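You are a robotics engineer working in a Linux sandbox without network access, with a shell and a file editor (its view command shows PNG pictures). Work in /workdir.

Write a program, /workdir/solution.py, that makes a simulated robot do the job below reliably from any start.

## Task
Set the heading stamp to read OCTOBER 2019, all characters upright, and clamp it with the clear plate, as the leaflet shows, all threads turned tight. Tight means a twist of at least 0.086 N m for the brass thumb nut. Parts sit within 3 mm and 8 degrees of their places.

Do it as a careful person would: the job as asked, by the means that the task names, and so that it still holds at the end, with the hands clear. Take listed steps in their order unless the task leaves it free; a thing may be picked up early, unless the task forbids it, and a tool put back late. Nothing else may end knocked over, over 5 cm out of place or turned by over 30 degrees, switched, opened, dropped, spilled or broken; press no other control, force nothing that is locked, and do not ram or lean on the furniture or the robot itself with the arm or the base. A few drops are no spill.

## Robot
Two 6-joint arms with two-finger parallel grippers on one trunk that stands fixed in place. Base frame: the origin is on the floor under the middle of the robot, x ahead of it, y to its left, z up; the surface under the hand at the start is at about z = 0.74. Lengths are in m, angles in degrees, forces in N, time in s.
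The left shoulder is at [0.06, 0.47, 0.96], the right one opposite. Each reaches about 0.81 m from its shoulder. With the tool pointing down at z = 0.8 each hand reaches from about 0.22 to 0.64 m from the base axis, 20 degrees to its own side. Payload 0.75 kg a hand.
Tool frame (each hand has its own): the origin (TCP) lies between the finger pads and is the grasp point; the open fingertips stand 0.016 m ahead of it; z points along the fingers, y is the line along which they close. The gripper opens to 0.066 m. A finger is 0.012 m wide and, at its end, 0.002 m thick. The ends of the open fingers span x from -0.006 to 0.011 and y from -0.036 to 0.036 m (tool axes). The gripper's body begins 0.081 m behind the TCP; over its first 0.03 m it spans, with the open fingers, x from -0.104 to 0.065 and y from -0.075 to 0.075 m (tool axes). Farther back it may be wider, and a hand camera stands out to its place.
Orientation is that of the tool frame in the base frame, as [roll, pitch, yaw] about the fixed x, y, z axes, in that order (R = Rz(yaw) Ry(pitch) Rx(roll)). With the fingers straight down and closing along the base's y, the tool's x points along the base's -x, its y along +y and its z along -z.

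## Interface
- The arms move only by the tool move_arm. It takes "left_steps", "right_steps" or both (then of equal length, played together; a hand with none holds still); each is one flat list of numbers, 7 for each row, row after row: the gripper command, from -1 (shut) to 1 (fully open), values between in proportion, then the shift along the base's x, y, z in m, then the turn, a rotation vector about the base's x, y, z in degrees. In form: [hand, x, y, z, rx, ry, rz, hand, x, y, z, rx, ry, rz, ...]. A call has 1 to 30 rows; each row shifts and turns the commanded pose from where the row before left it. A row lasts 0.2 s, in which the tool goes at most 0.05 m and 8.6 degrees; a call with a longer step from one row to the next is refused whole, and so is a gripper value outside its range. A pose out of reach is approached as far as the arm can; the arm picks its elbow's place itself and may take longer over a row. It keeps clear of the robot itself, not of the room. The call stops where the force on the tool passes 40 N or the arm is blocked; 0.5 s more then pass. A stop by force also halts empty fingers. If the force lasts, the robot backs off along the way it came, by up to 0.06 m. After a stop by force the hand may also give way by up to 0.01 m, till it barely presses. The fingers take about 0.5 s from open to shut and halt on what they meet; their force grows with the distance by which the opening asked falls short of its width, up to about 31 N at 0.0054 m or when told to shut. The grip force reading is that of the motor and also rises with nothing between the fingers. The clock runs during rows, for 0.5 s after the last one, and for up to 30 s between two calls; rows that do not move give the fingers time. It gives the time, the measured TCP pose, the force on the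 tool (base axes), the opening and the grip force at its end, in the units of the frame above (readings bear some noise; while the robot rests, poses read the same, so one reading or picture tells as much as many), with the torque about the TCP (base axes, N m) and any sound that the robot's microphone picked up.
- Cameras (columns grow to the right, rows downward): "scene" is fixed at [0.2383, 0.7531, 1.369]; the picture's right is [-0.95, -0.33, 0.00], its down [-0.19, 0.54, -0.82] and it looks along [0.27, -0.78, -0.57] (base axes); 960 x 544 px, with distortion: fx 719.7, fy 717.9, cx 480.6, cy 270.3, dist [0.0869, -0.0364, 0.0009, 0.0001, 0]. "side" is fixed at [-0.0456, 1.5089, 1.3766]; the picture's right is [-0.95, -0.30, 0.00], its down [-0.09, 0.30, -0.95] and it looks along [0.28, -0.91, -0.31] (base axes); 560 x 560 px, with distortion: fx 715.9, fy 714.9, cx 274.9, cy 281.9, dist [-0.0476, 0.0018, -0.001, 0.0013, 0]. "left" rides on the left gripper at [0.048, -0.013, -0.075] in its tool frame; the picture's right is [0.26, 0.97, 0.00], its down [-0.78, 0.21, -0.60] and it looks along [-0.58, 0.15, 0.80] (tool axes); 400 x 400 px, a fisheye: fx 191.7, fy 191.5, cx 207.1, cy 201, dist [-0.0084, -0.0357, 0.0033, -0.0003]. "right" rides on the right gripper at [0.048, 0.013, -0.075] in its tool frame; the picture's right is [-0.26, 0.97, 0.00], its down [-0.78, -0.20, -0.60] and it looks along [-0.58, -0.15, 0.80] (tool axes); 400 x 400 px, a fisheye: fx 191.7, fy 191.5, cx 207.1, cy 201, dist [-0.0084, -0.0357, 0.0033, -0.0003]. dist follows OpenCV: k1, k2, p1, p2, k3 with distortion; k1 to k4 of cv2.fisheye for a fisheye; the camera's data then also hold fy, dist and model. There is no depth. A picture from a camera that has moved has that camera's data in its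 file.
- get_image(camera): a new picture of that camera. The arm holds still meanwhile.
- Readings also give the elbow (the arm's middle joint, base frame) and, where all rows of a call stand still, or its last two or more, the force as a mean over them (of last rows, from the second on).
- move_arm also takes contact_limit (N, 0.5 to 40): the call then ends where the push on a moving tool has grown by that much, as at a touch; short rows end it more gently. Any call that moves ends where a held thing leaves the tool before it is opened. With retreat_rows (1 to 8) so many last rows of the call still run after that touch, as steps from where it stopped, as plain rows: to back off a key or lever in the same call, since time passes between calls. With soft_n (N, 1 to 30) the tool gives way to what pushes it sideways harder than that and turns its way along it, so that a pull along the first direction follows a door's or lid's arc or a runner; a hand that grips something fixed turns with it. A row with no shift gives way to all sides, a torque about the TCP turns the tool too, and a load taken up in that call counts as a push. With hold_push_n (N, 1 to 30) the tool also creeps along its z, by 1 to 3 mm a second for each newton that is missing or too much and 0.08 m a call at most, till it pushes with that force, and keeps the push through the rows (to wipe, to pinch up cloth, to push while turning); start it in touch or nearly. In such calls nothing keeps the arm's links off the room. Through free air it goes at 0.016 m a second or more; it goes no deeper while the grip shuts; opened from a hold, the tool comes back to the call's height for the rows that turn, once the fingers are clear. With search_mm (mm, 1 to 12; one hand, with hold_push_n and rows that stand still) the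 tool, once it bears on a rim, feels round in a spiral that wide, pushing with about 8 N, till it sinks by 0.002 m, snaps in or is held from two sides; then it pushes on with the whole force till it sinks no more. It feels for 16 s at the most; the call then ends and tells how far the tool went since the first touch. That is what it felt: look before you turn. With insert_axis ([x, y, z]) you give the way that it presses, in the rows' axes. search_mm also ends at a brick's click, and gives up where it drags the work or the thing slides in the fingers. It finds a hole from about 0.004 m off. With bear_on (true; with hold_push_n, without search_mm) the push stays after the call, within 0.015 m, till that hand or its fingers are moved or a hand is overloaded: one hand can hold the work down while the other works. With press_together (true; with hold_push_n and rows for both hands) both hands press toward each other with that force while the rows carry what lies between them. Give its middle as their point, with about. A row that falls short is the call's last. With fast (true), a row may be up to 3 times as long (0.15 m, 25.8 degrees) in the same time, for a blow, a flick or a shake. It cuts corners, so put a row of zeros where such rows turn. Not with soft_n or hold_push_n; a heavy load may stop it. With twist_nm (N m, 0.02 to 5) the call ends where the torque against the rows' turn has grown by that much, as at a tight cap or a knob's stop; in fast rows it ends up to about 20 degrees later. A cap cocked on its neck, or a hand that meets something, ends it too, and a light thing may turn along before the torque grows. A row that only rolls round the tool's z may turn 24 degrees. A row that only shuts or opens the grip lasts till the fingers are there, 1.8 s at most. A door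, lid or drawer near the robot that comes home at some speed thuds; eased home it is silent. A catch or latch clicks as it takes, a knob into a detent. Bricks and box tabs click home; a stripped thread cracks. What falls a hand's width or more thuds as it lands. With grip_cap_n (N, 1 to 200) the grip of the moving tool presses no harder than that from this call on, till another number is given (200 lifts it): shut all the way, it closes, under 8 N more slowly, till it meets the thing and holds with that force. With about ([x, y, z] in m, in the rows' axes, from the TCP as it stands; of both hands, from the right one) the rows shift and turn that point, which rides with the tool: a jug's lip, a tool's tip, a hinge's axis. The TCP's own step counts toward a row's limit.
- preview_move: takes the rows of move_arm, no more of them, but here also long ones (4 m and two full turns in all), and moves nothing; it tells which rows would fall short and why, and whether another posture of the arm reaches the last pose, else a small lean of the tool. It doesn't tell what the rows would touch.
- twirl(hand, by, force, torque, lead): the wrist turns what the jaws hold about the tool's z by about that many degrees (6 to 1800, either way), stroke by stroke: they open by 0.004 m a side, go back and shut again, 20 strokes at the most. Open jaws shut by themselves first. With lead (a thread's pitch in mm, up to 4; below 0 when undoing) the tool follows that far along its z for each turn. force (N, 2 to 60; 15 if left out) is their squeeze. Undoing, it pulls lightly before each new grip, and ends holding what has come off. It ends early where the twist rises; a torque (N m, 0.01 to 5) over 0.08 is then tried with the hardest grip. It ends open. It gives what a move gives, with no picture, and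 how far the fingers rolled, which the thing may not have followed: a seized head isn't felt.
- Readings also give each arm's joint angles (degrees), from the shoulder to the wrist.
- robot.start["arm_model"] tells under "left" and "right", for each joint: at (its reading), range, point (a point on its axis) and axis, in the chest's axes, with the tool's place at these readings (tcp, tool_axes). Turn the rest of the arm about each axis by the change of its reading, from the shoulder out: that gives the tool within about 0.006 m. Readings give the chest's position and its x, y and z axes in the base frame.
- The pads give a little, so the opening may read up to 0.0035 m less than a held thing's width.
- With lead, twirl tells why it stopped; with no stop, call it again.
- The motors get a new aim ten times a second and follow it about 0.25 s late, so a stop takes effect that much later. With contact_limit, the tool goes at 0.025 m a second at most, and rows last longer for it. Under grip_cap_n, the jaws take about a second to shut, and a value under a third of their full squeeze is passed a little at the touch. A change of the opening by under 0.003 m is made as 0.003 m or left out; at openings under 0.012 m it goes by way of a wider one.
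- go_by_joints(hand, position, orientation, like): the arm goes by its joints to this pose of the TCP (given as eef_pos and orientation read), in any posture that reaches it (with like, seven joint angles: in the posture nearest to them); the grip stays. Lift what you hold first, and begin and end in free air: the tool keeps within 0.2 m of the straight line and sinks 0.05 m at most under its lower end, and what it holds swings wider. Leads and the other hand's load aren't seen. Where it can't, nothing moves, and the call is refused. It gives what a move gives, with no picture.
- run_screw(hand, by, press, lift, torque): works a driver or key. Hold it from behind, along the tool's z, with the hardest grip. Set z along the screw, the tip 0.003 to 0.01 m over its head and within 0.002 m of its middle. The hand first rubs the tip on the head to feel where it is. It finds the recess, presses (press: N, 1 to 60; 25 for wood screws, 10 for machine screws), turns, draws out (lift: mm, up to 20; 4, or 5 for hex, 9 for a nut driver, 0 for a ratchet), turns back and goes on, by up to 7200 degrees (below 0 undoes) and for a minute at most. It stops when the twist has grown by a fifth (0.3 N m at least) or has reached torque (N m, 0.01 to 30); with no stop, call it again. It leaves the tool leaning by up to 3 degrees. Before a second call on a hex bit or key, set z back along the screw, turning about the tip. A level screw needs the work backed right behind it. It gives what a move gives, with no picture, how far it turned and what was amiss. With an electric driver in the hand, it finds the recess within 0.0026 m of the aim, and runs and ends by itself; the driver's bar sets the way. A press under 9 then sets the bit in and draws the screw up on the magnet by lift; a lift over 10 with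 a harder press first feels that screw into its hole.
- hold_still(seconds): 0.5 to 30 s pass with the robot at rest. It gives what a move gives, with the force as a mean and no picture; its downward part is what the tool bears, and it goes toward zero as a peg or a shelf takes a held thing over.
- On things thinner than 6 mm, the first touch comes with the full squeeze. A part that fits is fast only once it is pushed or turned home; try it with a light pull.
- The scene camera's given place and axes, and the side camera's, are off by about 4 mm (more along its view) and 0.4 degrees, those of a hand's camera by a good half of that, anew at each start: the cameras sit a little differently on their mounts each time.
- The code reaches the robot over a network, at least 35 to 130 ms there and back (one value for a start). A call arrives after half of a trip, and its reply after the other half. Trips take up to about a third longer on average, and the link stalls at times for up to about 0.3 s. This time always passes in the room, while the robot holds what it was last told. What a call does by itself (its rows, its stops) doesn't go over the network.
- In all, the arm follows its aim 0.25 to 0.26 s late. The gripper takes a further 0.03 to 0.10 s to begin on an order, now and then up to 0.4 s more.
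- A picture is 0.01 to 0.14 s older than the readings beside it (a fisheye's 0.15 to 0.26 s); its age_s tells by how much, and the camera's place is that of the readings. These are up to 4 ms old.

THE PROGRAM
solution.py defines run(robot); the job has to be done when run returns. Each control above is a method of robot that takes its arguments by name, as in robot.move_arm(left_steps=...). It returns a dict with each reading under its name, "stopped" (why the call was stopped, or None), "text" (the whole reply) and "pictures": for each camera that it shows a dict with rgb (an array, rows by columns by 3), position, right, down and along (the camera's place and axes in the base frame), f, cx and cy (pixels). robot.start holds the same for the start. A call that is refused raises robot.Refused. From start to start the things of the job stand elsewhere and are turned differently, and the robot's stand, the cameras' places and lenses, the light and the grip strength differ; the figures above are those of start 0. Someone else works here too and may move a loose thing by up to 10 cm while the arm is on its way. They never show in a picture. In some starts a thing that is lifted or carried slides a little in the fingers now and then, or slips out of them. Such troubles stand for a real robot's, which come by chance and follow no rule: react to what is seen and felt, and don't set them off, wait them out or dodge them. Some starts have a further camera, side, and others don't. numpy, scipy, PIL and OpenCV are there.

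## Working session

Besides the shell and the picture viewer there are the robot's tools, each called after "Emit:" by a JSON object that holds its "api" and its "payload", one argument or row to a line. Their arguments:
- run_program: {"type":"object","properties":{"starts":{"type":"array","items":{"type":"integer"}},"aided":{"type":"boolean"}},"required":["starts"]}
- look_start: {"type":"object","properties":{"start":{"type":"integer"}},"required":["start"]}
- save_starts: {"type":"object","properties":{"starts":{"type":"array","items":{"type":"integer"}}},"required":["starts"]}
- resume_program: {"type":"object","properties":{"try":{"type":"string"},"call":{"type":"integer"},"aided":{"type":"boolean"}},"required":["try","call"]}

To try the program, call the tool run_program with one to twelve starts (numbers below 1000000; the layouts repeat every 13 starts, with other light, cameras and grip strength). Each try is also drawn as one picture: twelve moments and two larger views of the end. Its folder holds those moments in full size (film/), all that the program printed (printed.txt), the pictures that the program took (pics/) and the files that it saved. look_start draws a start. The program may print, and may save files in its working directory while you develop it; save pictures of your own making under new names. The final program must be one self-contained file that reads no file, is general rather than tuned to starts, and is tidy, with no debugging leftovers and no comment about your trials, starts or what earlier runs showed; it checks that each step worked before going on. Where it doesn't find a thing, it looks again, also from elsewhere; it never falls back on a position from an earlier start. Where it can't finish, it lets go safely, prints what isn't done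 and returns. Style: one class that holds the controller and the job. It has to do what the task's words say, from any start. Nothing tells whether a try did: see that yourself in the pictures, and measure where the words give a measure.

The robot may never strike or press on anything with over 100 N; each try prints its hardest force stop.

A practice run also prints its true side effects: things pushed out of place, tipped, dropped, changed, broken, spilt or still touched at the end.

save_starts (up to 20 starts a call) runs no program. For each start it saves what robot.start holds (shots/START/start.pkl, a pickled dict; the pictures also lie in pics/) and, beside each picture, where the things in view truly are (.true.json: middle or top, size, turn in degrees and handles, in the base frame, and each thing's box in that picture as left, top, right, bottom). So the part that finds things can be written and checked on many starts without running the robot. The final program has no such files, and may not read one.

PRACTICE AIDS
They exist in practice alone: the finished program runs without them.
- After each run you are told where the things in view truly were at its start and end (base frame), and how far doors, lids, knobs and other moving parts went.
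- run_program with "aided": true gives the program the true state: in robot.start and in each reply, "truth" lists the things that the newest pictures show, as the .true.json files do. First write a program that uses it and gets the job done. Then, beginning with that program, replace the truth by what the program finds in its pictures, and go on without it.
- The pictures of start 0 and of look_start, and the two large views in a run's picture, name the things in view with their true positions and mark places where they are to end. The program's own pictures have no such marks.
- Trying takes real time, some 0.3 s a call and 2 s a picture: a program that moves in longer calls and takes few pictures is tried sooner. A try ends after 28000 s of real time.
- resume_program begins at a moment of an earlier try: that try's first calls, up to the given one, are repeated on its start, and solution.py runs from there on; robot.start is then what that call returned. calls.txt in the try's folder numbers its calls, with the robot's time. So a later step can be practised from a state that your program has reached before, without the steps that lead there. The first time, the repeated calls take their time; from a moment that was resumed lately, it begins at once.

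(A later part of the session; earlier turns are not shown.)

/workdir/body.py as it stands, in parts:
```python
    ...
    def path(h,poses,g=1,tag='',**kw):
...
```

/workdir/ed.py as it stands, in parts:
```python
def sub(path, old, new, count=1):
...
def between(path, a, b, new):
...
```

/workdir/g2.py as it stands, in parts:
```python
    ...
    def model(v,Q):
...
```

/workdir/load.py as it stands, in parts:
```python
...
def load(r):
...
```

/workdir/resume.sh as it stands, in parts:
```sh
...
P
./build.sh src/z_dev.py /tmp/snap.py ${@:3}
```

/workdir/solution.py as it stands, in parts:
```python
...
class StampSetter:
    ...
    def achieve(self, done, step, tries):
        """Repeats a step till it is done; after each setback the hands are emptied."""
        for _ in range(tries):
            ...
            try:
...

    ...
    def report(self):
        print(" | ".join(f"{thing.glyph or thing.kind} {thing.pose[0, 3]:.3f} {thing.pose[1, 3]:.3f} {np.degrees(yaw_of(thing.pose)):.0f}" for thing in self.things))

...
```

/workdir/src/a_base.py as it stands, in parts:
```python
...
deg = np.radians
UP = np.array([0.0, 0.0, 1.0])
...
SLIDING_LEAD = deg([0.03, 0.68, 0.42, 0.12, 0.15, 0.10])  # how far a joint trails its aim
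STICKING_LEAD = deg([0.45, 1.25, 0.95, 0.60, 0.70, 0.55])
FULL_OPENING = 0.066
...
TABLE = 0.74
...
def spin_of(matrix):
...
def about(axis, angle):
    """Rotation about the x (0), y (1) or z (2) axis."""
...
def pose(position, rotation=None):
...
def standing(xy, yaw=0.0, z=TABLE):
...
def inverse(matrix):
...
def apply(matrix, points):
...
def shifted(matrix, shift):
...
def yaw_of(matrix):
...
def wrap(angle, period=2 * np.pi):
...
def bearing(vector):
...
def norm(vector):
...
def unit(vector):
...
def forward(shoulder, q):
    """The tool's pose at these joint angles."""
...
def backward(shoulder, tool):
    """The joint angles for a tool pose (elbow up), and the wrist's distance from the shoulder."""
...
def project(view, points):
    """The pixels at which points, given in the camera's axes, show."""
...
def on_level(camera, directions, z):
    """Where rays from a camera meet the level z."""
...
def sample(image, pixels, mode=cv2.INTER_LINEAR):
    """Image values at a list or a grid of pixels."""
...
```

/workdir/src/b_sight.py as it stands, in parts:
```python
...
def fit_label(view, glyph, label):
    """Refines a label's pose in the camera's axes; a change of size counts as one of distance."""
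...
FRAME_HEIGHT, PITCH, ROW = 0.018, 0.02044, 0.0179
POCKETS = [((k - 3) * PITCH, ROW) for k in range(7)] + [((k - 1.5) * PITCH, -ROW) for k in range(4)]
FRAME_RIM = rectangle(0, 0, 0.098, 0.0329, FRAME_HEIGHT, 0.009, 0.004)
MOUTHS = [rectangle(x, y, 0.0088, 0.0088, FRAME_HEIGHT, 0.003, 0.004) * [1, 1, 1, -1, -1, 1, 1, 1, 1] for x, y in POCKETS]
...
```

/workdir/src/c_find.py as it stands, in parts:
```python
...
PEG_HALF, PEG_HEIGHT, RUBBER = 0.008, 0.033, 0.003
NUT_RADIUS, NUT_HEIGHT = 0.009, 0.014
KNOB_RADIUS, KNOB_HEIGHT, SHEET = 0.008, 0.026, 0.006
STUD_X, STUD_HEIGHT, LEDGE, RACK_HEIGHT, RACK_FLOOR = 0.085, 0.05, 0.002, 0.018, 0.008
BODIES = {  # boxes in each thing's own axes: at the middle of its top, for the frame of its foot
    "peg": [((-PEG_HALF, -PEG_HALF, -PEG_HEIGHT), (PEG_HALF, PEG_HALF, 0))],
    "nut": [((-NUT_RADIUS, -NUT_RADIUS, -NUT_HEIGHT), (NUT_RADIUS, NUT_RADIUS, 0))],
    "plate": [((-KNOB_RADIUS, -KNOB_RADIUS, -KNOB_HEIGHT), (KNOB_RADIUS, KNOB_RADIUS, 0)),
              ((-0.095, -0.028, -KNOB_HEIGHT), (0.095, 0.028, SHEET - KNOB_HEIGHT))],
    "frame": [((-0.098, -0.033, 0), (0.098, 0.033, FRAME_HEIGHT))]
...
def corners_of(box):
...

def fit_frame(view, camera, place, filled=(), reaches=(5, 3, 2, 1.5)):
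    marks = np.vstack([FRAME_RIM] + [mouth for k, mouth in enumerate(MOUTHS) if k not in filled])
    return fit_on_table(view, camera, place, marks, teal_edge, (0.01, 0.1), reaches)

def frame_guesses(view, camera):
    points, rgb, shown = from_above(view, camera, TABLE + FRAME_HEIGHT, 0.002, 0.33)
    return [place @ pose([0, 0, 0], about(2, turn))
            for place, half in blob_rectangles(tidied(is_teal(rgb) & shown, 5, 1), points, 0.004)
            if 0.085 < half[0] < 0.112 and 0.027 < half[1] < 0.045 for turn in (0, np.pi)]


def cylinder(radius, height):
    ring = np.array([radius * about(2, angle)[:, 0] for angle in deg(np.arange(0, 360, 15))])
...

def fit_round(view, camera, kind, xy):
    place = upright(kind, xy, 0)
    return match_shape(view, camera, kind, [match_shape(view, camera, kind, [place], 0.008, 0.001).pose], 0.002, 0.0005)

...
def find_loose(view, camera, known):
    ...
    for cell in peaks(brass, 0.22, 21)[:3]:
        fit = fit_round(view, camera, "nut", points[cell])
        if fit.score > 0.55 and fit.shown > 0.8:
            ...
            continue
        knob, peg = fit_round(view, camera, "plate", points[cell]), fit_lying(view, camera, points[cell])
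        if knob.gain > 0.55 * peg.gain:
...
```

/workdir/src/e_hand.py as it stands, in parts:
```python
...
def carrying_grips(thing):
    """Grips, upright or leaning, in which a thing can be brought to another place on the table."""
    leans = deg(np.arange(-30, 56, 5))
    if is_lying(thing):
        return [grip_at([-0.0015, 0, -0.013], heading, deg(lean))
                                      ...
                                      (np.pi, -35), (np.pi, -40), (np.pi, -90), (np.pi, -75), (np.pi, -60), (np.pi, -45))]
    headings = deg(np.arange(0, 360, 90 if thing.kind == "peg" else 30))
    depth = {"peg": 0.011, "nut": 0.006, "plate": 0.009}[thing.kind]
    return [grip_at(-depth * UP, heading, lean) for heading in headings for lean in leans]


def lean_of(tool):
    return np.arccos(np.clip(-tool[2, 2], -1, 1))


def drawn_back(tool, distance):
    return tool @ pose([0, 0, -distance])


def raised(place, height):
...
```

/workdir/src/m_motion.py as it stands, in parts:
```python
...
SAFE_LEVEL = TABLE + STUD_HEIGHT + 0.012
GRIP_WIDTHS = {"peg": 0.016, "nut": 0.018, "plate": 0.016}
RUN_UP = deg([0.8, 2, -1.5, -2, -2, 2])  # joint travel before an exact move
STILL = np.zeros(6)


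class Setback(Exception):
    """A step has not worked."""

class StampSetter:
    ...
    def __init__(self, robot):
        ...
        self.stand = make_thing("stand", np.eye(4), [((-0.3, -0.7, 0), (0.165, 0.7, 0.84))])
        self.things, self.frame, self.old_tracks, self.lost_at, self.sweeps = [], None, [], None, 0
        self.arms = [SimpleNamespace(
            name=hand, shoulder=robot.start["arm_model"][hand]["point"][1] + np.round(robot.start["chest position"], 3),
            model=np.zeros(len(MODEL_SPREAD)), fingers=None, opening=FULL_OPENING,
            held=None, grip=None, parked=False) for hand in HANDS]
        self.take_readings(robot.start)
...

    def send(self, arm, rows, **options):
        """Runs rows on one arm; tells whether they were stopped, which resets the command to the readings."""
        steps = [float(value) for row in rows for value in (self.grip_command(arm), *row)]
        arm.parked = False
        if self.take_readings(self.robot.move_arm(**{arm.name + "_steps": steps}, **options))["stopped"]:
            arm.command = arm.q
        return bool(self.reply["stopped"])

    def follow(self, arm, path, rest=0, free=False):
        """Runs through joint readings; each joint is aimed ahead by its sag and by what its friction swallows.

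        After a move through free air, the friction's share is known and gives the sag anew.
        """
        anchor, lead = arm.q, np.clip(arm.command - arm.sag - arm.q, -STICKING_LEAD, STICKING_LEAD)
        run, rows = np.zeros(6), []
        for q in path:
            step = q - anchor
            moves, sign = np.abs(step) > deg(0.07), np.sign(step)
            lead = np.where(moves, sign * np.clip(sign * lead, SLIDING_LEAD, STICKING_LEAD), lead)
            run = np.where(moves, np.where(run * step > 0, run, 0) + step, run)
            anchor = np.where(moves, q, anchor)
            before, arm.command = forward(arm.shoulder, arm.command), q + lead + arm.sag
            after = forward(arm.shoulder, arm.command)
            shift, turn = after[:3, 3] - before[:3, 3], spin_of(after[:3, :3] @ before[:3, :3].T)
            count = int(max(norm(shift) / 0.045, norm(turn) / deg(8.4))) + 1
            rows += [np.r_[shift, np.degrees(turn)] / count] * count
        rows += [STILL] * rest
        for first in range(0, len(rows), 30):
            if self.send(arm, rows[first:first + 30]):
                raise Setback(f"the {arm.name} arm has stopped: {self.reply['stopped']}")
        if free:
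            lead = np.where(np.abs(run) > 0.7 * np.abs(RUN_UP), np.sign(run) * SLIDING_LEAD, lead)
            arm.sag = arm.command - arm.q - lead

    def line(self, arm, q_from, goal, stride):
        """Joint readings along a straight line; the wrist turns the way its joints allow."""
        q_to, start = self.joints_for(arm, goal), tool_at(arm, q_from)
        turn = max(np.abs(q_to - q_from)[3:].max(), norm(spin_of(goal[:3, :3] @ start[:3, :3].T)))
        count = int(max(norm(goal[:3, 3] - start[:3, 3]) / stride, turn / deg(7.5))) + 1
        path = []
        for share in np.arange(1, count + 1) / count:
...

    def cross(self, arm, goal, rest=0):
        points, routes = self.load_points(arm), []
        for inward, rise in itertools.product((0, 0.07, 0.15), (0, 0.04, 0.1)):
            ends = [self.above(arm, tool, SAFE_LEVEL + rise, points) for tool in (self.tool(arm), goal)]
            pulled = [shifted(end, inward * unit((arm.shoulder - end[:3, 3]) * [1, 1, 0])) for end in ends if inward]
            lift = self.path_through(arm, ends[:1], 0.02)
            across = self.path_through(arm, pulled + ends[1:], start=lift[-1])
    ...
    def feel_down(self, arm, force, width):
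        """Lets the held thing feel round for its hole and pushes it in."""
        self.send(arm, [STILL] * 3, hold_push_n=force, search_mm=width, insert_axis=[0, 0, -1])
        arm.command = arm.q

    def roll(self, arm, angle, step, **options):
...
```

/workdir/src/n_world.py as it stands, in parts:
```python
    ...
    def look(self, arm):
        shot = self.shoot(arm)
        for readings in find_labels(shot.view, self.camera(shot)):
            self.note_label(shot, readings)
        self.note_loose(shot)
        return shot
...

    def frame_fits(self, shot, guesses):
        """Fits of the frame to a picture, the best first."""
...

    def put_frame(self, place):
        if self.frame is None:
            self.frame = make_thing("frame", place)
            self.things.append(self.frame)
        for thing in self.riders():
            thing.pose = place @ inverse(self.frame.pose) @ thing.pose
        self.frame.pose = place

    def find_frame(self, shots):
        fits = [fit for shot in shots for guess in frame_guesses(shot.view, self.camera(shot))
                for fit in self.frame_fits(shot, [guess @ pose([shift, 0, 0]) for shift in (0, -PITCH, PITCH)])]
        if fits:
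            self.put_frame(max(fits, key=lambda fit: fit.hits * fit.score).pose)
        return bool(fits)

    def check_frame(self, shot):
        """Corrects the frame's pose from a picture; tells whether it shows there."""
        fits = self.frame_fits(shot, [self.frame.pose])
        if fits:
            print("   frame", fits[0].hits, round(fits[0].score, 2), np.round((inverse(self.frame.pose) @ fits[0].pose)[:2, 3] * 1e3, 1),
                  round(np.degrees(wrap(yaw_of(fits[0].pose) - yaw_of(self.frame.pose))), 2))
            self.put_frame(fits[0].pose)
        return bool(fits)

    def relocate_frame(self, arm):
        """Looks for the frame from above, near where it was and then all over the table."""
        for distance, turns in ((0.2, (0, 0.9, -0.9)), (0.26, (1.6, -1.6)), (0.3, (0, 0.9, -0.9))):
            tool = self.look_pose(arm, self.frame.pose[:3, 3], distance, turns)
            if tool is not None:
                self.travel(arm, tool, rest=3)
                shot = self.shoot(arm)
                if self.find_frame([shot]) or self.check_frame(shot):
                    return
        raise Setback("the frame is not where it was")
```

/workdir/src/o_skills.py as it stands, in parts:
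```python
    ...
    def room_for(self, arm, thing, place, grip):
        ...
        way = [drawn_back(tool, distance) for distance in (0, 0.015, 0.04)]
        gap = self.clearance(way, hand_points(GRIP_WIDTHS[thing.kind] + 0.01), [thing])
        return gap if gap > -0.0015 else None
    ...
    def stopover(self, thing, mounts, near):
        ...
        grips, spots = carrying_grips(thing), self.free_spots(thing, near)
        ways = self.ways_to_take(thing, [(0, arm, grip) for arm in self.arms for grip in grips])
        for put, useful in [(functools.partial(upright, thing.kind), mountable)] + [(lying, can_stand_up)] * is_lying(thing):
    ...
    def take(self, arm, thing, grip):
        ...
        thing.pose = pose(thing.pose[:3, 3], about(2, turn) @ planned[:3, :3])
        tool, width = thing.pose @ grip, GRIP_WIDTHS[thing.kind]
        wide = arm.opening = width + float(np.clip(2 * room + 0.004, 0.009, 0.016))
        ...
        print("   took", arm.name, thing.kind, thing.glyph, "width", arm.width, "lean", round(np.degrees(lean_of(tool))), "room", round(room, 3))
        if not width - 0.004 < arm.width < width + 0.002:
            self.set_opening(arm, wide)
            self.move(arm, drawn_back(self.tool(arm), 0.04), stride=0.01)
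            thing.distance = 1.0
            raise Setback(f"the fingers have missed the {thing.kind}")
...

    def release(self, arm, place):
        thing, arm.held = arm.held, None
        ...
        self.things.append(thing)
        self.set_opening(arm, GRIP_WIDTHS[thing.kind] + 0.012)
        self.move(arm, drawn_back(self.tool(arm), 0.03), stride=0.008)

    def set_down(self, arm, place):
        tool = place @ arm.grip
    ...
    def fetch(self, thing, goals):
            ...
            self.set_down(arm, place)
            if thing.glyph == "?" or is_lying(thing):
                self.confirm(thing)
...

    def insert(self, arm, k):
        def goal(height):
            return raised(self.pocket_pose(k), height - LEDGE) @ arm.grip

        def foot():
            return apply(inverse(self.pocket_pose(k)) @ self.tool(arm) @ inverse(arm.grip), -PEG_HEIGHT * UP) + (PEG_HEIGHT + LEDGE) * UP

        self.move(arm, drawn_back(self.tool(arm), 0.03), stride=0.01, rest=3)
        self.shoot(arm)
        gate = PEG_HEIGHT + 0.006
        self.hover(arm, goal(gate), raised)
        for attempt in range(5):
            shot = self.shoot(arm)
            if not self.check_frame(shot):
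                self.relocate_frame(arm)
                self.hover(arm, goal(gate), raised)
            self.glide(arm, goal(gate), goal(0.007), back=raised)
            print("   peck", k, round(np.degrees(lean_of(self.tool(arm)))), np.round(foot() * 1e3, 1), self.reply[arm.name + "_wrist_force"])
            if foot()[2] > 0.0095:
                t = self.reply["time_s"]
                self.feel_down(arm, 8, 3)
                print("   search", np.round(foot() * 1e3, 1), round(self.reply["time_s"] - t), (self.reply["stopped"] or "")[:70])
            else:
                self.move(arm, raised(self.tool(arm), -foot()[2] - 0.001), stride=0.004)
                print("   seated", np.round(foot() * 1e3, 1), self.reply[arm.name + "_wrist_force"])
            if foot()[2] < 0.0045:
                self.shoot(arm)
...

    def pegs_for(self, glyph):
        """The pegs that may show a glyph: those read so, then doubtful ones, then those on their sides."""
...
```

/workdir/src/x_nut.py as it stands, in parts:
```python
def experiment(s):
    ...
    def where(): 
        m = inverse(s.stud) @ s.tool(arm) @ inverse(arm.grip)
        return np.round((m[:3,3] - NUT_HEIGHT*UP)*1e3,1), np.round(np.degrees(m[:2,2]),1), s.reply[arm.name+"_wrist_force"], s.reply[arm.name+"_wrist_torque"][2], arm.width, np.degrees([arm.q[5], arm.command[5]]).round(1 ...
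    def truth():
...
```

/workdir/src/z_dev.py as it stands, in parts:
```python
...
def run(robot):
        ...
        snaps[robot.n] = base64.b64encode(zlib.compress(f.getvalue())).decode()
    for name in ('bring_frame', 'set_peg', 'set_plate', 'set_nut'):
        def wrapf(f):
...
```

```bash
cd /workdir && cat > t18.py <<'P'
import pickle,builtins,sys
exec(open('/workdir/load.py').read()); builtins.Thing=Thing
np.set_printoptions(suppress=True,linewidth=200)
for run,calls in (('019_start0',(352,375,377,379)),('020_start0',(392,)),('022_start0',(395,397)),('017_start2',(262,277,293,304,306,313,322))):
  for e in pickle.load(open('runs/%s/log.pkl'%run,'rb')):
    if e['call'] in calls:
        v=e['view']; v.rgb=np.float32(v.rgb); cam=e['tool']@e['mount']
        F=[P for k,g,P,b in e['things'] if k=='frame'][0]
        pegs=[make_thing('peg',P) for k,g,P,b in e['things'] if g]
        held=[make_thing(e['held'],e['tool']@inverse(e['grip']))] if e['held'] and e['held']!='plate' else []
        w=without(v,cam,pegs+held)
        out=[]
        for filled in ((),range(11)):
            f=fit_frame(w,cam,F,filled); d=inverse(F)@f.pose
            out.append((f.hits,round(float(f.score),2),(d[:2,3]*1e3).round(1),round(float(np.degrees(yaw_of(d))),2)))
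        labs=[]
        for k in range(11):
            g=inverse(cam)@F@pose([*POCKETS[k],PEG_HEIGHT+LEDGE])
            px=project(v,apply(g,corners_of(BODIES['peg'][0])[1::2]))
            if sample(v.clear,px,cv2.INTER_NEAREST).all():
                r=fit_label(v,WORDS[k],g)
                if r.score>.7: labs.append(((apply(inverse(F),on_level(cam,r.pose[:3,3],TABLE+PEG_HEIGHT+LEDGE))[:2]-POCKETS[k])*1e3).round(1))
        print(run,e['call'],out,len(labs),np.mean(labs,0).round(1) if labs else '',np.std(labs,0).round(1) if labs else '')
P
cat load.py; python3 t18.py | sed 's/array//g; s/  */ /g; s/[()]//g'
```

```text
import pickle,glob,sys,numpy as np
for f in sorted(glob.glob('/workdir/src/[a-l]_*.py')): exec(compile(open(f).read(),f,'exec'))
RUNS=sorted(glob.glob('/workdir/runs/008_start*'))
NAME=dict(zip('o c t b e r n v m two zero one nine eight three'.split(),'OCTBERNVM201983'))
def load(r):
    shots,things,sh=pickle.load(open(r+'/log.pkl','rb'))
    for s in shots: s['view']=make_view(s['pic'])
    for h in HANDS:
        S=[s for s in shots if s['cam']==h]; v=make_view(S[0]['pic']); v.rgb=np.percentile([s['view'].rgb for s in S[:8]],70,axis=0).astype(np.float32)
        m=inverse(fit_outline(v,inverse(inverse(S[0]['read'])@v.pose),finger_marks(),dark_edge,[.004]*3+[.004]*3,(9,5,3,2)).pose)
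        hide_hand(v,m,.066)
        for s in S: s['mount']=m; s['view'].clear=v.clear.copy()
    return shots,things,shTraceback (most recent call last):
  File "/workdir/t18.py", line 21, in <module>
    r=fit_label(v,WORDS[k],g)
                  ^^^^^
NameError: name 'WORDS' is not defined
```

```bash
cd /workdir && sed -i 's/^np.set_print/WORDS="OCTOBER2019"\nnp.set_print/' t18.py && python3 t18.py | sed 's/array//g; s/  */ /g; s/[()]//g'
```

```text
019_start0 352 [43, 0.55, [0.1, 0.3], 0.17, 43, 0.55, [0.1, 0.3], 0.17] 11 [0.2 0.4] [0.3 0.5]
019_start0 375 [39, 0.45, [-0.7, 0.3], 0.03, 39, 0.45, [-0.7, 0.3], 0.03] 5 [-0. 0.] [0.4 0.2]
019_start0 377 [41, 0.48, [-0.3, 0.3], -0.02, 41, 0.48, [-0.3, 0.3], -0.02] 4 [0.3 0.1] [0.2 0.3]
019_start0 379 [43, 0.5, [-0.1, 0.2], 0.14, 43, 0.5, [-0.1, 0.2], 0.14] 4 [ 0.5 -0.1] [0.2 0.2]
020_start0 392 [13, 0.33, [-0. , -0.9], -0.5, 13, 0.33, [-0. , -0.9], -0.5] 7 [0.1 0. ] [0.3 0.4]
022_start0 395 [11, 0.31, [-0., -1.], -0.55, 11, 0.31, [-0., -1.], -0.55] 6 [-0.1 -0.1] [0.2 0.4]
022_start0 397 [37, 0.52, [-3.1, 0.8], 0.22, 37, 0.52, [-3.1, 0.8], 0.22] 3 [-2. 0.8] [0.2 0.2]
017_start2 262 [50, 0.88, [ 0.2, -0.6], -0.11, 32, 0.84, [ 0.5, -0.8], -0.14] 4 [ 0. -1.5] [0.5 0.3]
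017_start2 304 [47, 0.78, [ 0. , -0.4], 0.09, 41, 0.77, [0., 0.], -0.23] 2 [ 0.2 -0.1] [0.1 0.3]
017_start2 306 [53, 0.57, [-0.1, 0.4], -0.21, 48, 0.62, [-0.2, 0.4], -0.2] 6 [ 0.1 -0.1] [0.3 0.3]
017_start2 313 [43, 0.75, [ 0.4, -0.9], 0.07, 43, 0.81, [ 0.3, -0.8], 0.04] 2 [ 0.5 -0.6] [0.1 0.2]
017_start2 322 [46, 0.73, [ 0.5, -1.2], 0.18, 42, 0.76, [ 0.5, -1.2], 0.19] 2 [ 0.7 -0.8] [0.1 0.2]
```

```bash
cd /workdir && python3 - <<'P'
from ed import *
# ---- motion
sub('m_motion.py','''held=None, grip=None, parked=False)''','''held=None, grip=None, parked=False, in_step=False)''')
between('m_motion.py','    def send(self','    def line(self','''    def send(self, arm, rows, **options):
        """Runs rows on one arm; tells whether they were stopped, which leaves its command unknown."""
        steps = [float(value) for row in rows for value in (self.grip_command(arm), *row)]
        arm.parked = False
        if self.take_readings(self.robot.move_arm(**{arm.name + "_steps": steps}, **options))["stopped"]:
            arm.command, arm.in_step = arm.q, False
        return bool(self.reply["stopped"])

    def get_in_step(self, arm):
        """Tells the arm a whole pose, so that the command which the rows add to is known exactly."""
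        tool = forward(arm.shoulder, arm.q + arm.sag)
        try:
            self.take_readings(self.robot.go_by_joints(
                hand=arm.name, position=tool[:3, 3].tolist(), like=list(self.reply[arm.name + "_joint angles"]),
                orientation=Rotation.from_matrix(tool[:3, :3]).as_euler("xyz", degrees=True).tolist()))
        except self.robot.Refused as refusal:
            print("   no sync", refusal)
            return
        arm.command, arm.in_step = backward(arm.shoulder, tool)[0], not self.reply["stopped"]

    @staticmethod
    def rows_to(arm, command):
        before, after = forward(arm.shoulder, arm.command), forward(arm.shoulder, command)
        shift, turn = after[:3, 3] - before[:3, 3], spin_of(after[:3, :3] @ before[:3, :3].T)
        count = int(max(norm(shift) / 0.045, norm(turn) / deg(8.4))) + 1
        arm.command = command
        return [np.r_[shift, np.degrees(turn)] / count] * count

    def follow(self, arm, path, rest=0, free=False):
        """Runs through joint readings; each joint is aimed ahead by its sag and by what its friction swallows.

        After a move through free air, the friction's share is known and gives the sag anew.
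        """
        anchor, lead = arm.q, np.clip(arm.command - arm.sag - arm.q, -STICKING_LEAD, STICKING_LEAD)
        run, rows = np.zeros(6), []
        for q in path:
            step = q - anchor
            moves, sign = np.abs(step) > deg(0.07), np.sign(step)
            lead = np.where(moves, sign * np.clip(sign * lead, SLIDING_LEAD, STICKING_LEAD), lead)
            run = np.where(moves, np.where(run * step > 0, run, 0) + step, run)
            anchor = np.where(moves, q, anchor)
            rows += self.rows_to(arm, q + lead + arm.sag)
        rows += [STILL] * rest
        for first in range(0, len(rows), 30):
            if self.send(arm, rows[first:first + 30]):
                raise Setback(f"the {arm.name} arm has stopped: {self.reply['stopped']}")
        if free:
            lead = np.where(np.abs(run) > 0.7 * np.abs(RUN_UP), np.sign(run) * SLIDING_LEAD, lead)
            arm.sag = np.clip(arm.command - arm.q - lead, -deg(2.5), deg(2.5))

''')
sub('m_motion.py','''    def cross(self, arm, goal, rest=0):
        points, routes = self.load_points(arm), []
''','''    def cross(self, arm, goal, rest=0):
        points, routes = self.load_points(arm), []
        if not arm.in_step:
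            self.move(arm, self.above(arm, self.tool(arm), SAFE_LEVEL, points), stride=0.02)
            self.get_in_step(arm)
''')
sub('m_motion.py','''insert_axis=[0, 0, -1])
        arm.command = arm.q
''','''insert_axis=[0, 0, -1])
        arm.command, arm.in_step = arm.q, False
''')
sub('m_motion.py','''GRIP_WIDTHS = {"peg": 0.016, "nut": 0.018, "plate": 0.016}
''','')
# ---- grips
sub('e_hand.py','''    headings = deg(np.arange(0, 360, 90 if thing.kind == "peg" else 30))
    depth = {"peg": 0.011, "nut": 0.006, "plate": 0.009}[thing.kind]
    return [grip_at(-depth * UP, heading, lean) for heading in headings for lean in leans]
''','''    depth = {"peg": 0.011, "nut": 0.006, "plate": 0.009}[thing.kind]
    return [grip_at(-depth * UP, heading, lean) for heading in deg(np.arange(0, 360, 15)) for lean in leans]


def grip_width(kind, grip):
    return np.abs(grip[:3, 1]) @ np.ptp(BODIES["peg"][0], axis=0) if kind == "peg" else 2 * BODIES[kind][0][1][0]


def askew(kind, grip):
    """By what angle a grip misses a peg's faces."""
    return np.arccos(min(1, np.abs(grip[:3, 1]).max())) * (kind == "peg")
''')
sub('e_hand.py','leans = deg(np.arange(-30, 56, 5))\n    if is_lying','leans = deg(np.r_[-30:0:10, 0:56:5])\n    if is_lying')
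sub('o_skills.py','hand_points(GRIP_WIDTHS[thing.kind] + 0.01)','hand_points(grip_width(thing.kind, grip) + 0.01)')
sub('o_skills.py','[(0, arm, grip) for arm in self.arms for grip in grips]','[(2 * askew(thing.kind, grip), arm, grip) for arm in self.arms for grip in grips]')
sub('o_skills.py','thing.pose @ grip, GRIP_WIDTHS[thing.kind]','thing.pose @ grip, grip_width(thing.kind, grip)')
sub('o_skills.py','if not width - 0.004 < arm.width < width + 0.002:','if not 0.012 < arm.width < width + 0.002:')
sub('o_skills.py','self.set_opening(arm, GRIP_WIDTHS[thing.kind] + 0.012)','self.set_opening(arm, arm.width + 0.013)')
sub('o_skills.py','''        self.move(arm, drawn_back(self.tool(arm), 0.03), stride=0.008)

    def set_down''','''        self.move(arm, drawn_back(self.tool(arm), 0.035), stride=0.008, rest=3)

    def set_down''')
sub('o_skills.py','''            if thing.glyph == "?" or is_lying(thing):''','''            if thing.glyph == "?" or is_lying(thing) or askew(thing.kind, grip) > 0.1:''')
between('o_skills.py','    def insert(self','    def pegs_for','''    def insert(self, arm, k):
        def goal(height):
            return raised(self.pocket_pose(k), height - LEDGE) @ arm.grip

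        def foot():
            return apply(inverse(self.pocket_pose(k)) @ self.tool(arm) @ inverse(arm.grip), -PEG_HEIGHT * UP) + (PEG_HEIGHT + LEDGE) * UP

        gate, peg = PEG_HEIGHT + 0.007, arm.held
        for _ in range(4):
            self.hover_over_frame(arm, lambda: goal(gate + 0.003))
            self.glide(arm, goal(gate), goal(0.007), back=raised)
            print("   peck", k, round(np.degrees(lean_of(self.tool(arm)))), np.round(foot() * 1e3, 1), self.reply[arm.name + "_wrist_force"])
            if foot()[2] > 0.0095:
                t = self.reply["time_s"]
                self.feel_down(arm, 8, 3)
                print("   search", np.round(foot() * 1e3, 1), round(self.reply["time_s"] - t), (self.reply["stopped"] or "")[30:])
            else:
                self.move(arm, raised(self.tool(arm), -foot()[2] - 0.001), stride=0.004)
            if foot()[2] < 0.0085:
                self.release(arm, self.pocket_pose(k))
                if self.look(arm) is not peg.shot and peg in self.things:
                    self.confirm(peg)
                return
        raise Setback("the peg won't go into its pocket")

''')
# ---- world
between('n_world.py','    def frame_fits(self',None,'''    def put_frame(self, place):
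        if self.frame is None:
            self.frame = make_thing("frame", place)
            self.things.append(self.frame)
        print("   frame", np.round((inverse(self.frame.pose) @ place)[:2, 3] * 1e3, 1), round(np.degrees(wrap(yaw_of(place) - yaw_of(self.frame.pose))), 2))
        for thing in self.riders():
            thing.pose = place @ inverse(self.frame.pose) @ thing.pose
        self.frame.pose = place

    def frame_by_labels(self, shot, labels):
        """Corrects the frame's pose from the pegs set in it; tells whether enough of them show."""
        camera, filled = self.camera(shot), [self.pocket_of(peg) for peg in self.things if self.is_set(peg)]
        pairs = [(np.r_[POCKETS[k], 0], on_level(camera, label.pose[:3, 3], TABLE + LEDGE + PEG_HEIGHT), yaw_of(camera @ label.pose))
                 for label, *_ in labels for k in filled if WORDS[k] == label.glyph]
        agreeing = [[(pocket, seen) for pocket, seen, _ in pairs if norm(about(2, yaw) @ (pocket - start) - (seen - at)) < 0.005]
                    for start, at, yaw in pairs]
        if max(map(len, agreeing), default=0) < 3:
            return False
        pockets, seen = np.array(max(agreeing, key=len)).transpose(1, 0, 2)
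        spokes = [(points - points.mean(0))[:, :2] @ [1, 1j] for points in (pockets @ self.frame.pose[:3, :3].T, seen)]
        turn = np.vdot(*spokes)
        yaw = yaw_of(self.frame.pose) + np.angle(turn + 0.004 * (abs(np.angle(turn)) < deg(1.2)))
        self.put_frame(standing(seen.mean(0) - about(2, yaw) @ pockets.mean(0), yaw))
        return True

    def frame_by_edges(self, shots, guesses, least_hits):
        """Takes the frame's pose from the best fit of its edges near guesses(shot); tells whether one is good."""
        fits = []
        for shot in shots:
            camera, arm = self.camera(shot), shot.arm
            held = [make_thing(arm.held.kind, self.tool(arm) @ inverse(arm.grip))] if arm.held and arm.held.kind != "plate" else []
            view = without(shot.view, camera, [thing for thing in self.things if thing.glyph] + held)
            fits += [fit_frame(view, camera, guess) for guess in guesses(shot)]
        fits = [fit for fit in fits if fit.hits > least_hits and fit.score > 0.62]
        if fits:
            self.put_frame(max(fits, key=lambda fit: fit.hits * fit.score).pose)
        return bool(fits)

    def find_frame(self, shots):
        return self.frame_by_edges(shots, lambda shot: frame_guesses(shot.view, self.camera(shot)), 50)

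    def check_frame(self, shot):
        """Corrects the frame's pose from a picture; tells whether it shows there."""
        by_labels = self.frame_by_labels(shot, find_labels(shot.view, self.camera(shot)))
        return self.frame_by_edges([shot], lambda shot: [self.frame.pose], 35) or by_labels

    def view_frame(self, arm):
        """Looks at the whole frame from above; gives the picture."""
        for distance, turns in ((0.17, (0, 0.9, -0.9)), (0.24, (1.6, -1.6)), (0.3, (0, 0.9, -0.9))):
            tool = self.look_pose(arm, raised(self.frame.pose, 0.03)[:3, 3], distance, turns)
            if tool is not None:
                arm.opening = FULL_OPENING if arm.held is None else 0.0
                self.travel(arm, tool, rest=3)
                shot = self.shoot(arm)
                if self.frame_by_labels(shot, find_labels(shot.view, self.camera(shot))) or self.find_frame([shot]) or self.check_frame(shot):
                    return shot
        raise Setback("the frame is not where it was")

    def hover_over_frame(self, arm, goal):
        """Hovers at goal(), which goes with the frame, and makes sure of the frame from there; gives the picture."""
        for _ in range(4):
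            tool = goal()
            if not self.reaches(arm, tool, -0.003):
                raise Setback("the frame has moved out of reach")
            self.hover(arm, tool, raised)
            shot = self.shoot(arm)
            if not self.check_frame(shot):
                self.view_frame(arm)
                if norm(goal() - tool).max() < 0.02:
                    self.hover(arm, goal(), raised)
                    return self.shoot(arm)
            elif norm(goal()[:3, 3] - tool[:3, 3]) < 0.005:
                return shot
        raise Setback("the frame doesn't stay put")
''')
sub('n_world.py','''        for readings in find_labels(shot.view, self.camera(shot)):
            self.note_label(shot, readings)
''','''        labels = find_labels(shot.view, self.camera(shot))
        self.frame_by_labels(shot, labels)
        for readings in labels:
            self.note_label(shot, readings)
''')
sub('c_find.py','''    return [place @ pose([0, 0, 0], about(2, turn))
''','''    return [place @ pose([shift, 0, 0], about(2, turn))
''')
sub('c_find.py','for turn in (0, np.pi)]\n\n\ndef cylinder','for turn in (0, np.pi) for shift in (0, -PITCH, PITCH)]\n\n\ndef cylinder')
sub('c_find.py','''def fit_round(view, camera, kind, xy):
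    place = upright(kind, xy, 0)
''','''def fit_round(view, camera, kind, place):
''')
sub('c_find.py','fit_round(view, camera, "nut", points[cell])','fit_round(view, camera, "nut", upright("nut", points[cell], 0))')
sub('c_find.py','''fit_round(view, camera, "plate", points[cell]), fit_lying''','''fit_round(view, camera, "plate", upright("plate", points[cell], 0)), fit_lying''')
sub('c_find.py','''def fit_frame(view, camera, place, filled=(), reaches=(5, 3, 2, 1.5)):
    marks = np.vstack([FRAME_RIM] + [mouth for k, mouth in enumerate(MOUTHS) if k not in filled])
    return fit_on_table(view, camera, place, marks, teal_edge, (0.01, 0.1), reaches)''','''def fit_frame(view, camera, place):
    return fit_on_table(view, camera, place, np.vstack([FRAME_RIM] + MOUTHS), teal_edge, (0.01, 0.1), (5, 3, 2, 1.5))''')
P
cat > src/p_job.py <<'P'

    # ------------------------------------------------------------ the plate

    def loose(self, kind):
        return [thing for thing in self.things if thing.kind == kind and thing not in self.mounted]

    def pick(self, kind, near):
        if not self.loose(kind):
            self.look_for(lambda: self.loose(kind))
        return min(self.loose(kind), key=lambda thing: norm(thing.pose[:2, 3] - near[:2]))

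    def plate_pose(self, height=LEDGE + PEG_HEIGHT, turn=0.0):
        return self.frame.pose @ pose([0, 0, height + KNOB_HEIGHT], about(2, turn))

    def sits_at(self, shot, kind, place, within):
        """Whether a picture shows the plate's knob or a nut at this place."""
        fit = fit_round(shot.view, self.camera(shot), kind, place)
        print("   sits", kind, np.round((inverse(shot.q is None or place) @ fit.pose)[:2, 3] * 1e3, 1), round(fit.score, 2), round(fit.shown, 2), np.round(fit.colours, 2).tolist())
        return fit.score > 0.2 and norm(fit.pose[:2, 3] - place[:2, 3]) < within

    def set_plate(self):
        plate = self.pick("plate", self.frame.pose[:3, 3])
        arm = self.fetch(plate, [self.plate_pose(turn=turn) for turn in (0, np.pi)])
        if arm is None:
            return
        turn = min((0, np.pi), key=lambda turn: self.strain(arm, self.plate_pose(turn=turn) @ arm.grip))

        def holes():
            place = inverse(self.frame.pose) @ self.tool(arm) @ inverse(arm.grip)
            return apply(place, [(x, 0, -KNOB_HEIGHT) for x in (-STUD_X, STUD_X)])

        for twist in deg([0, 0, 0.7, -0.7, 1.4, -1.4]):
            def goal(height):
                return self.plate_pose(height, turn + twist) @ arm.grip

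            self.hover_over_frame(arm, lambda: goal(STUD_HEIGHT + 0.01))
            self.glide(arm, goal(STUD_HEIGHT + 0.006), goal(STUD_HEIGHT - 0.009), back=raised)
            print("   plate peck", round(np.degrees(lean_of(self.tool(arm)))), np.round(holes() * 1e3, 1).tolist(), self.reply[arm.name + "_wrist_force"])
            if holes()[:, 2].max() > STUD_HEIGHT - 0.0055:
                self.feel_down(arm, 5, 2.5)
                print("   plate search", np.round(holes() * 1e3, 1).tolist(), (self.reply["stopped"] or "")[30:])
            else:
                self.move(arm, raised(self.tool(arm), -0.008), stride=0.004)
                print("   plate seat", np.round(holes() * 1e3, 1).tolist())
            if holes()[:, 2].max() < STUD_HEIGHT - 0.008:
                self.release(arm, self.plate_pose(turn=turn))
                shot = self.shoot(arm)
                self.check_frame(shot)
                if self.sits_at(shot, "plate", plate.pose, 0.0025):
                    self.mounted.append(plate)
                return
        raise Setback("the plate won't go onto the studs")

    # ------------------------------------------------------------ bringing the frame within reach

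    def stud(self, k, frame=None):
        return (self.frame.pose if frame is None else frame) @ pose([STUD_X * (2 * k - 1), 0, STUD_HEIGHT])

    def stretch(self, frame):
        """How far the farther stud is from its nearest shoulder."""
        return max(min(norm((self.stud(k, frame)[:3, 3] - arm.shoulder - arm.model[6:9])[:2]) for arm in self.arms) for k in (0, 1))

    def dragged(self, k, heading):
        """The frame's poses as a stud is drawn toward the heading, till both are in easy reach; None if anything is in the way."""
        poses, body = [self.frame.pose], box_points(self.frame.boxes[0] + [[0, 0, 0.002], [0, 0, 0.01]], 0.008)
        riders, lever = self.riders() + [self.frame], STUD_X * (2 * k - 1)
        while self.stretch(poses[-1]) > EASY_REACH - 0.012:
            step = 0.004 * about(2, heading - yaw_of(poses[-1]))[:, 0]
            turn = step[1] * lever / (lever ** 2 + 0.055 ** 2)
            poses.append(poses[-1] @ pose(step - [0, turn * lever, 0], about(2, turn)))
            if len(poses) > 28 or self.clearance(poses[-1:], body, riders) < min(0.012, self.clearance(poses[:1], body, riders) - 0.001):
                return None
        return poses

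    def slide_frame(self):
        """Draws the frame along the table by a stud, since a nut can only be turned from straight above."""
        ways, points = [], hand_points(0.018)
        for k, heading in itertools.product((0, 1), deg(np.arange(90, 271, 15))):
            poses = self.dragged(k, heading)
            for arm, lean in itertools.product(self.arms if poses else [], deg(np.arange(0, 36, 5))):
                ends = [self.stud(k, frame)[:3, 3] - 0.001 * UP for frame in (poses[0], poses[-1])]
                tools = [grip_at(end, bearing(ends[0] - arm.shoulder), lean) for end in ends]
                if self.clearance(tools, points, [self.frame] + self.mounted) > 0.001:
                    ways.append((max(self.strain(arm, tool) for tool in tools) + 0.05 * len(poses), arm, k, poses, tools[0]))
        if min((way[0] for way in ways), default=np.inf) == np.inf:
            raise Setback("there is no room to draw the frame nearer")
        _, arm, k, poses, tool = min(ways, key=lambda way: way[0])
        grip, shift = inverse(self.stud(k)) @ tool, (self.stud(k, poses[-1]) - self.stud(k))[:3, 3]
        arm.opening = 0.022
        self.hover_over_frame(arm, lambda: drawn_back(self.stud(k) @ grip, 0.03))
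        self.descend(arm, self.stud(k) @ grip)
        self.set_opening(arm, 0.0)
        start = self.tool(arm)
        print("   slide", arm.name, k, np.round(shift, 3), round(np.degrees(lean_of(tool))), arm.width, round(self.stretch(self.frame.pose), 3))
        try:
            if not 0.002 < arm.width < 0.008:
                raise Setback("the fingers have missed the stud")
            self.move(arm, shifted(start, shift + 0.006 * unit(shift)), stride=0.004)
        finally:
            share = np.clip((self.tool(arm) - start)[:3, 3] @ shift / (shift @ shift), 0, 1)
            print("   slid", np.round((self.tool(arm) - start)[:3, 3], 3), self.reply[arm.name + "_wrist_force"], arm.width)
            self.put_frame(poses[round(share * (len(poses) - 1))])
            self.let_go(arm, 0.024)
        self.view_frame(arm)

    # ------------------------------------------------------------ the nuts

    def nut_pose(self, k, depth):
        """Where a nut is when its foot lies so deep under the top of a stud."""
        return raised(self.stud(k), NUT_HEIGHT - depth)

    def over_stud(self, arm, k, depth, grip):
        """The tool's pose for holding a nut there, with the wrist wound back for a stroke."""
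        place = self.nut_pose(k, depth)
        return place @ pose([0, 0, 0], about(2, self.joints_for(arm, place @ grip)[5] + STROKE / 2)) @ grip

    def start_nut(self, k):
        """Sets a nut on a stud and gives it its first turn."""
        nut = self.pick("nut", self.stud(k)[:3, 3])
        arm = self.fetch(nut, [self.nut_pose(k, 0) @ pose([0, 0, 0], about(2, turn)) for turn in deg(np.arange(0, 360, 60))])
        if arm is None:
            return

        def foot():
            return apply(inverse(self.stud(k)) @ self.tool(arm) @ inverse(arm.grip), -NUT_HEIGHT * UP)

        def is_on():
            return -LEAD_IN - 0.003 < foot()[2] < -0.002

        for _ in range(4):
            self.hover_over_frame(arm, lambda: self.over_stud(arm, k, -0.01, arm.grip))
            self.glide(arm, *(self.over_stud(arm, k, depth, arm.grip) for depth in (-0.006, LEAD_IN + 0.001)), back=raised)
            print("   nut peck", np.round(foot() * 1e3, 1), self.reply[arm.name + "_wrist_force"])
            self.roll(arm, STROKE / 2, deg(12), twist_nm=0.15)
            print("   nut roll", np.round(foot() * 1e3, 1), self.reply[arm.name + "_wrist_force"], self.reply["stopped"])
            if is_on() and not self.reply["stopped"]:
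                arm.held, nut.pose, nut.stud, nut.turned = None, self.nut_pose(k, LEAD_IN), k, STROKE
                self.things.append(nut)
                self.mounted.append(nut)
                self.set_opening(arm, 0.032)
                return
            self.roll(arm, -STROKE / 2 - deg(10), deg(20))
        raise Setback("the nut won't go onto its stud")

    def nut_on(self, k):
        return next((nut for nut in self.mounted if nut.kind == "nut" and nut.stud == k), None)

    def grip_nut(self, arm, nut):
        """Winds the wrist back and grips a nut on its stud; a hand that has strayed comes down on it anew."""
        depth = min(LEAD_IN + THREAD * nut.turned / (2 * np.pi), SEAT)
        nut.pose = self.nut_pose(nut.stud, depth)
        grip = grip_at(-0.005 * UP, 0, 0, PAD * [0.1, 1, 1])

        def goal(height=0.0):
            return raised(self.over_stud(arm, nut.stud, depth, grip), height)

        def stray():
            return (self.tool(arm) - goal())[:3, 3]

        def settle():
            self.send(arm, self.rows_to(arm, np.r_[(self.joints_for(arm, goal()) + arm.sag)[:5], arm.command[5]]))

        if arm.in_step and norm(stray()) < 0.006:
            settle()
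            self.roll(arm, -STROKE / 2, deg(23))
        print("   stray", np.round(stray() * 1e3, 1))
        if not arm.in_step or norm(stray()[:2]) > 0.0025 or not -0.003 < stray()[2] < 0.003:
            arm.opening = 0.032
            shot = self.hover_over_frame(arm, lambda: goal(0.025))
            if not self.sits_at(shot, "nut", self.nut_pose(nut.stud, depth), 0.004):
                self.mounted.remove(nut)
                self.forget(nut)
                self.lost_at = nut.pose[:3, 3]
                raise Setback("the nut isn't on its stud")
            self.descend(arm, goal())
            settle()
        self.set_opening(arm, 0.0)
        if not 0.015 < arm.width < 0.021:
            self.let_go(arm, 0.032)
            raise Setback("the fingers have missed the nut")

    def turn_nut(self, nut, most):
        """Turns a nut stroke by stroke till it has gone so far in all, or is tight; tells whether it is."""
        arm = self.nearest_arm(nut.pose[:3, 3])
        while nut.turned < most - deg(20):
            self.grip_nut(arm, nut)
            start = arm.q[5]
            stopped = self.roll(arm, min(STROKE / 2, start + most - nut.turned), deg(12), twist_nm=0.15)
            nut.turned += arm.q[5] - start
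            print("   stroke", round(np.degrees(nut.turned)), arm.width, self.reply[arm.name + "_wrist_torque"][2], round(np.degrees(arm.command[5] - arm.q[5]), 1), self.reply["stopped"], self.reply.get("sound"))
            self.set_opening(arm, 0.032)
            if stopped:
                return True
        return False

    # ------------------------------------------------------------ the job

    def pocket_done(self, k):
        return any(self.pocket_of(peg) == k and self.is_set(peg) for peg in self.things)

    def frame_in_reach(self):
        return self.stretch(self.frame.pose) < EASY_REACH

    def achieve(self, done, step, tries):
        """Repeats a step till it is done; after each setback the hands are emptied."""
        for _ in range(tries):
            if done():
                return True
            try:
                for arm in self.arms:
                    if arm.held:
                        self.empty_hand(arm)
                step()
            except Setback as setback:
                print("SETBACK", setback)
        return bool(done())

    def run(self):
        if self.frame is None:
            self.survey()
        self.report()
        if not any(map(self.is_set, self.things)):
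            self.achieve(self.frame_in_reach, self.slide_frame, 2)
        for k in range(len(WORDS)):
            print("peg", k, WORDS[k], self.reply["time_s"])
            if not self.achieve(lambda: self.pocket_done(k), lambda: self.set_peg(k), 8):
                return
            self.recalibrate()
        if not self.achieve(lambda: self.mounted, self.set_plate, 5) or not self.achieve(self.frame_in_reach, self.slide_frame, 3):
            return
        for k in (0, 1):
            if not self.achieve(lambda: self.nut_on(k), lambda: self.start_nut(k), 5):
                return
            self.turn_nut(self.nut_on(k), 2 * np.pi * ((SEAT - LEAD_IN) / THREAD - 0.3))
        for k in (1, 0):
            self.turn_nut(self.nut_on(k), 2 * np.pi * 8)
        for arm in self.arms:
            self.park(arm)

    def report(self):
        print(" | ".join(f"{thing.glyph or thing.kind} {thing.pose[0, 3]:.3f} {thing.pose[1, 3]:.3f} {np.degrees(yaw_of(thing.pose)):.0f}" for thing in self.things))


def run(robot):
    StampSetter(robot).run()
P
python3 - <<'P'
import sys; sys.path.insert(0,'/workdir')
from ed import *
sub('p_job.py','shot.q is None or place','place')
sub('m_motion.py','''STILL = np.zeros(6)
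''','''STILL = np.zeros(6)
EASY_REACH = 0.582  # from a shoulder, with the fingers straight down
STROKE, THREAD, LEAD_IN = deg(280), 0.001, 0.003
SEAT = STUD_HEIGHT - LEDGE - PEG_HEIGHT - SHEET  # how deep a nut goes onto its stud
''')
sub('m_motion.py','''= [], None, [], None, 0
''','''= [], None, [], None, 0
        self.mounted = []
''')
between('o_skills.py','    def release(self','    def set_down','''    def let_go(self, arm, opening):
        self.set_opening(arm, opening)
        self.move(arm, drawn_back(self.tool(arm), 0.035), stride=0.008, rest=3)

    def release(self, arm, place):
        thing, arm.held = arm.held, None
        thing.pose, thing.distance = place, 1.0
        self.things.append(thing)
        self.let_go(arm, arm.width + 0.013)

''')
sub('o_skills.py','''            self.set_opening(arm, wide)
            self.move(arm, drawn_back(self.tool(arm), 0.04), stride=0.01)
''','''            self.let_go(arm, wide)
''')
sub('z_dev.py',"('bring_frame', 'set_peg', 'set_plate', 'set_nut')","('slide_frame', 'set_peg', 'set_plate', 'start_nut', 'turn_nut')")
P
./build.sh src/z_dev.py; nproc
```

```text
1833 solution.py
2
```

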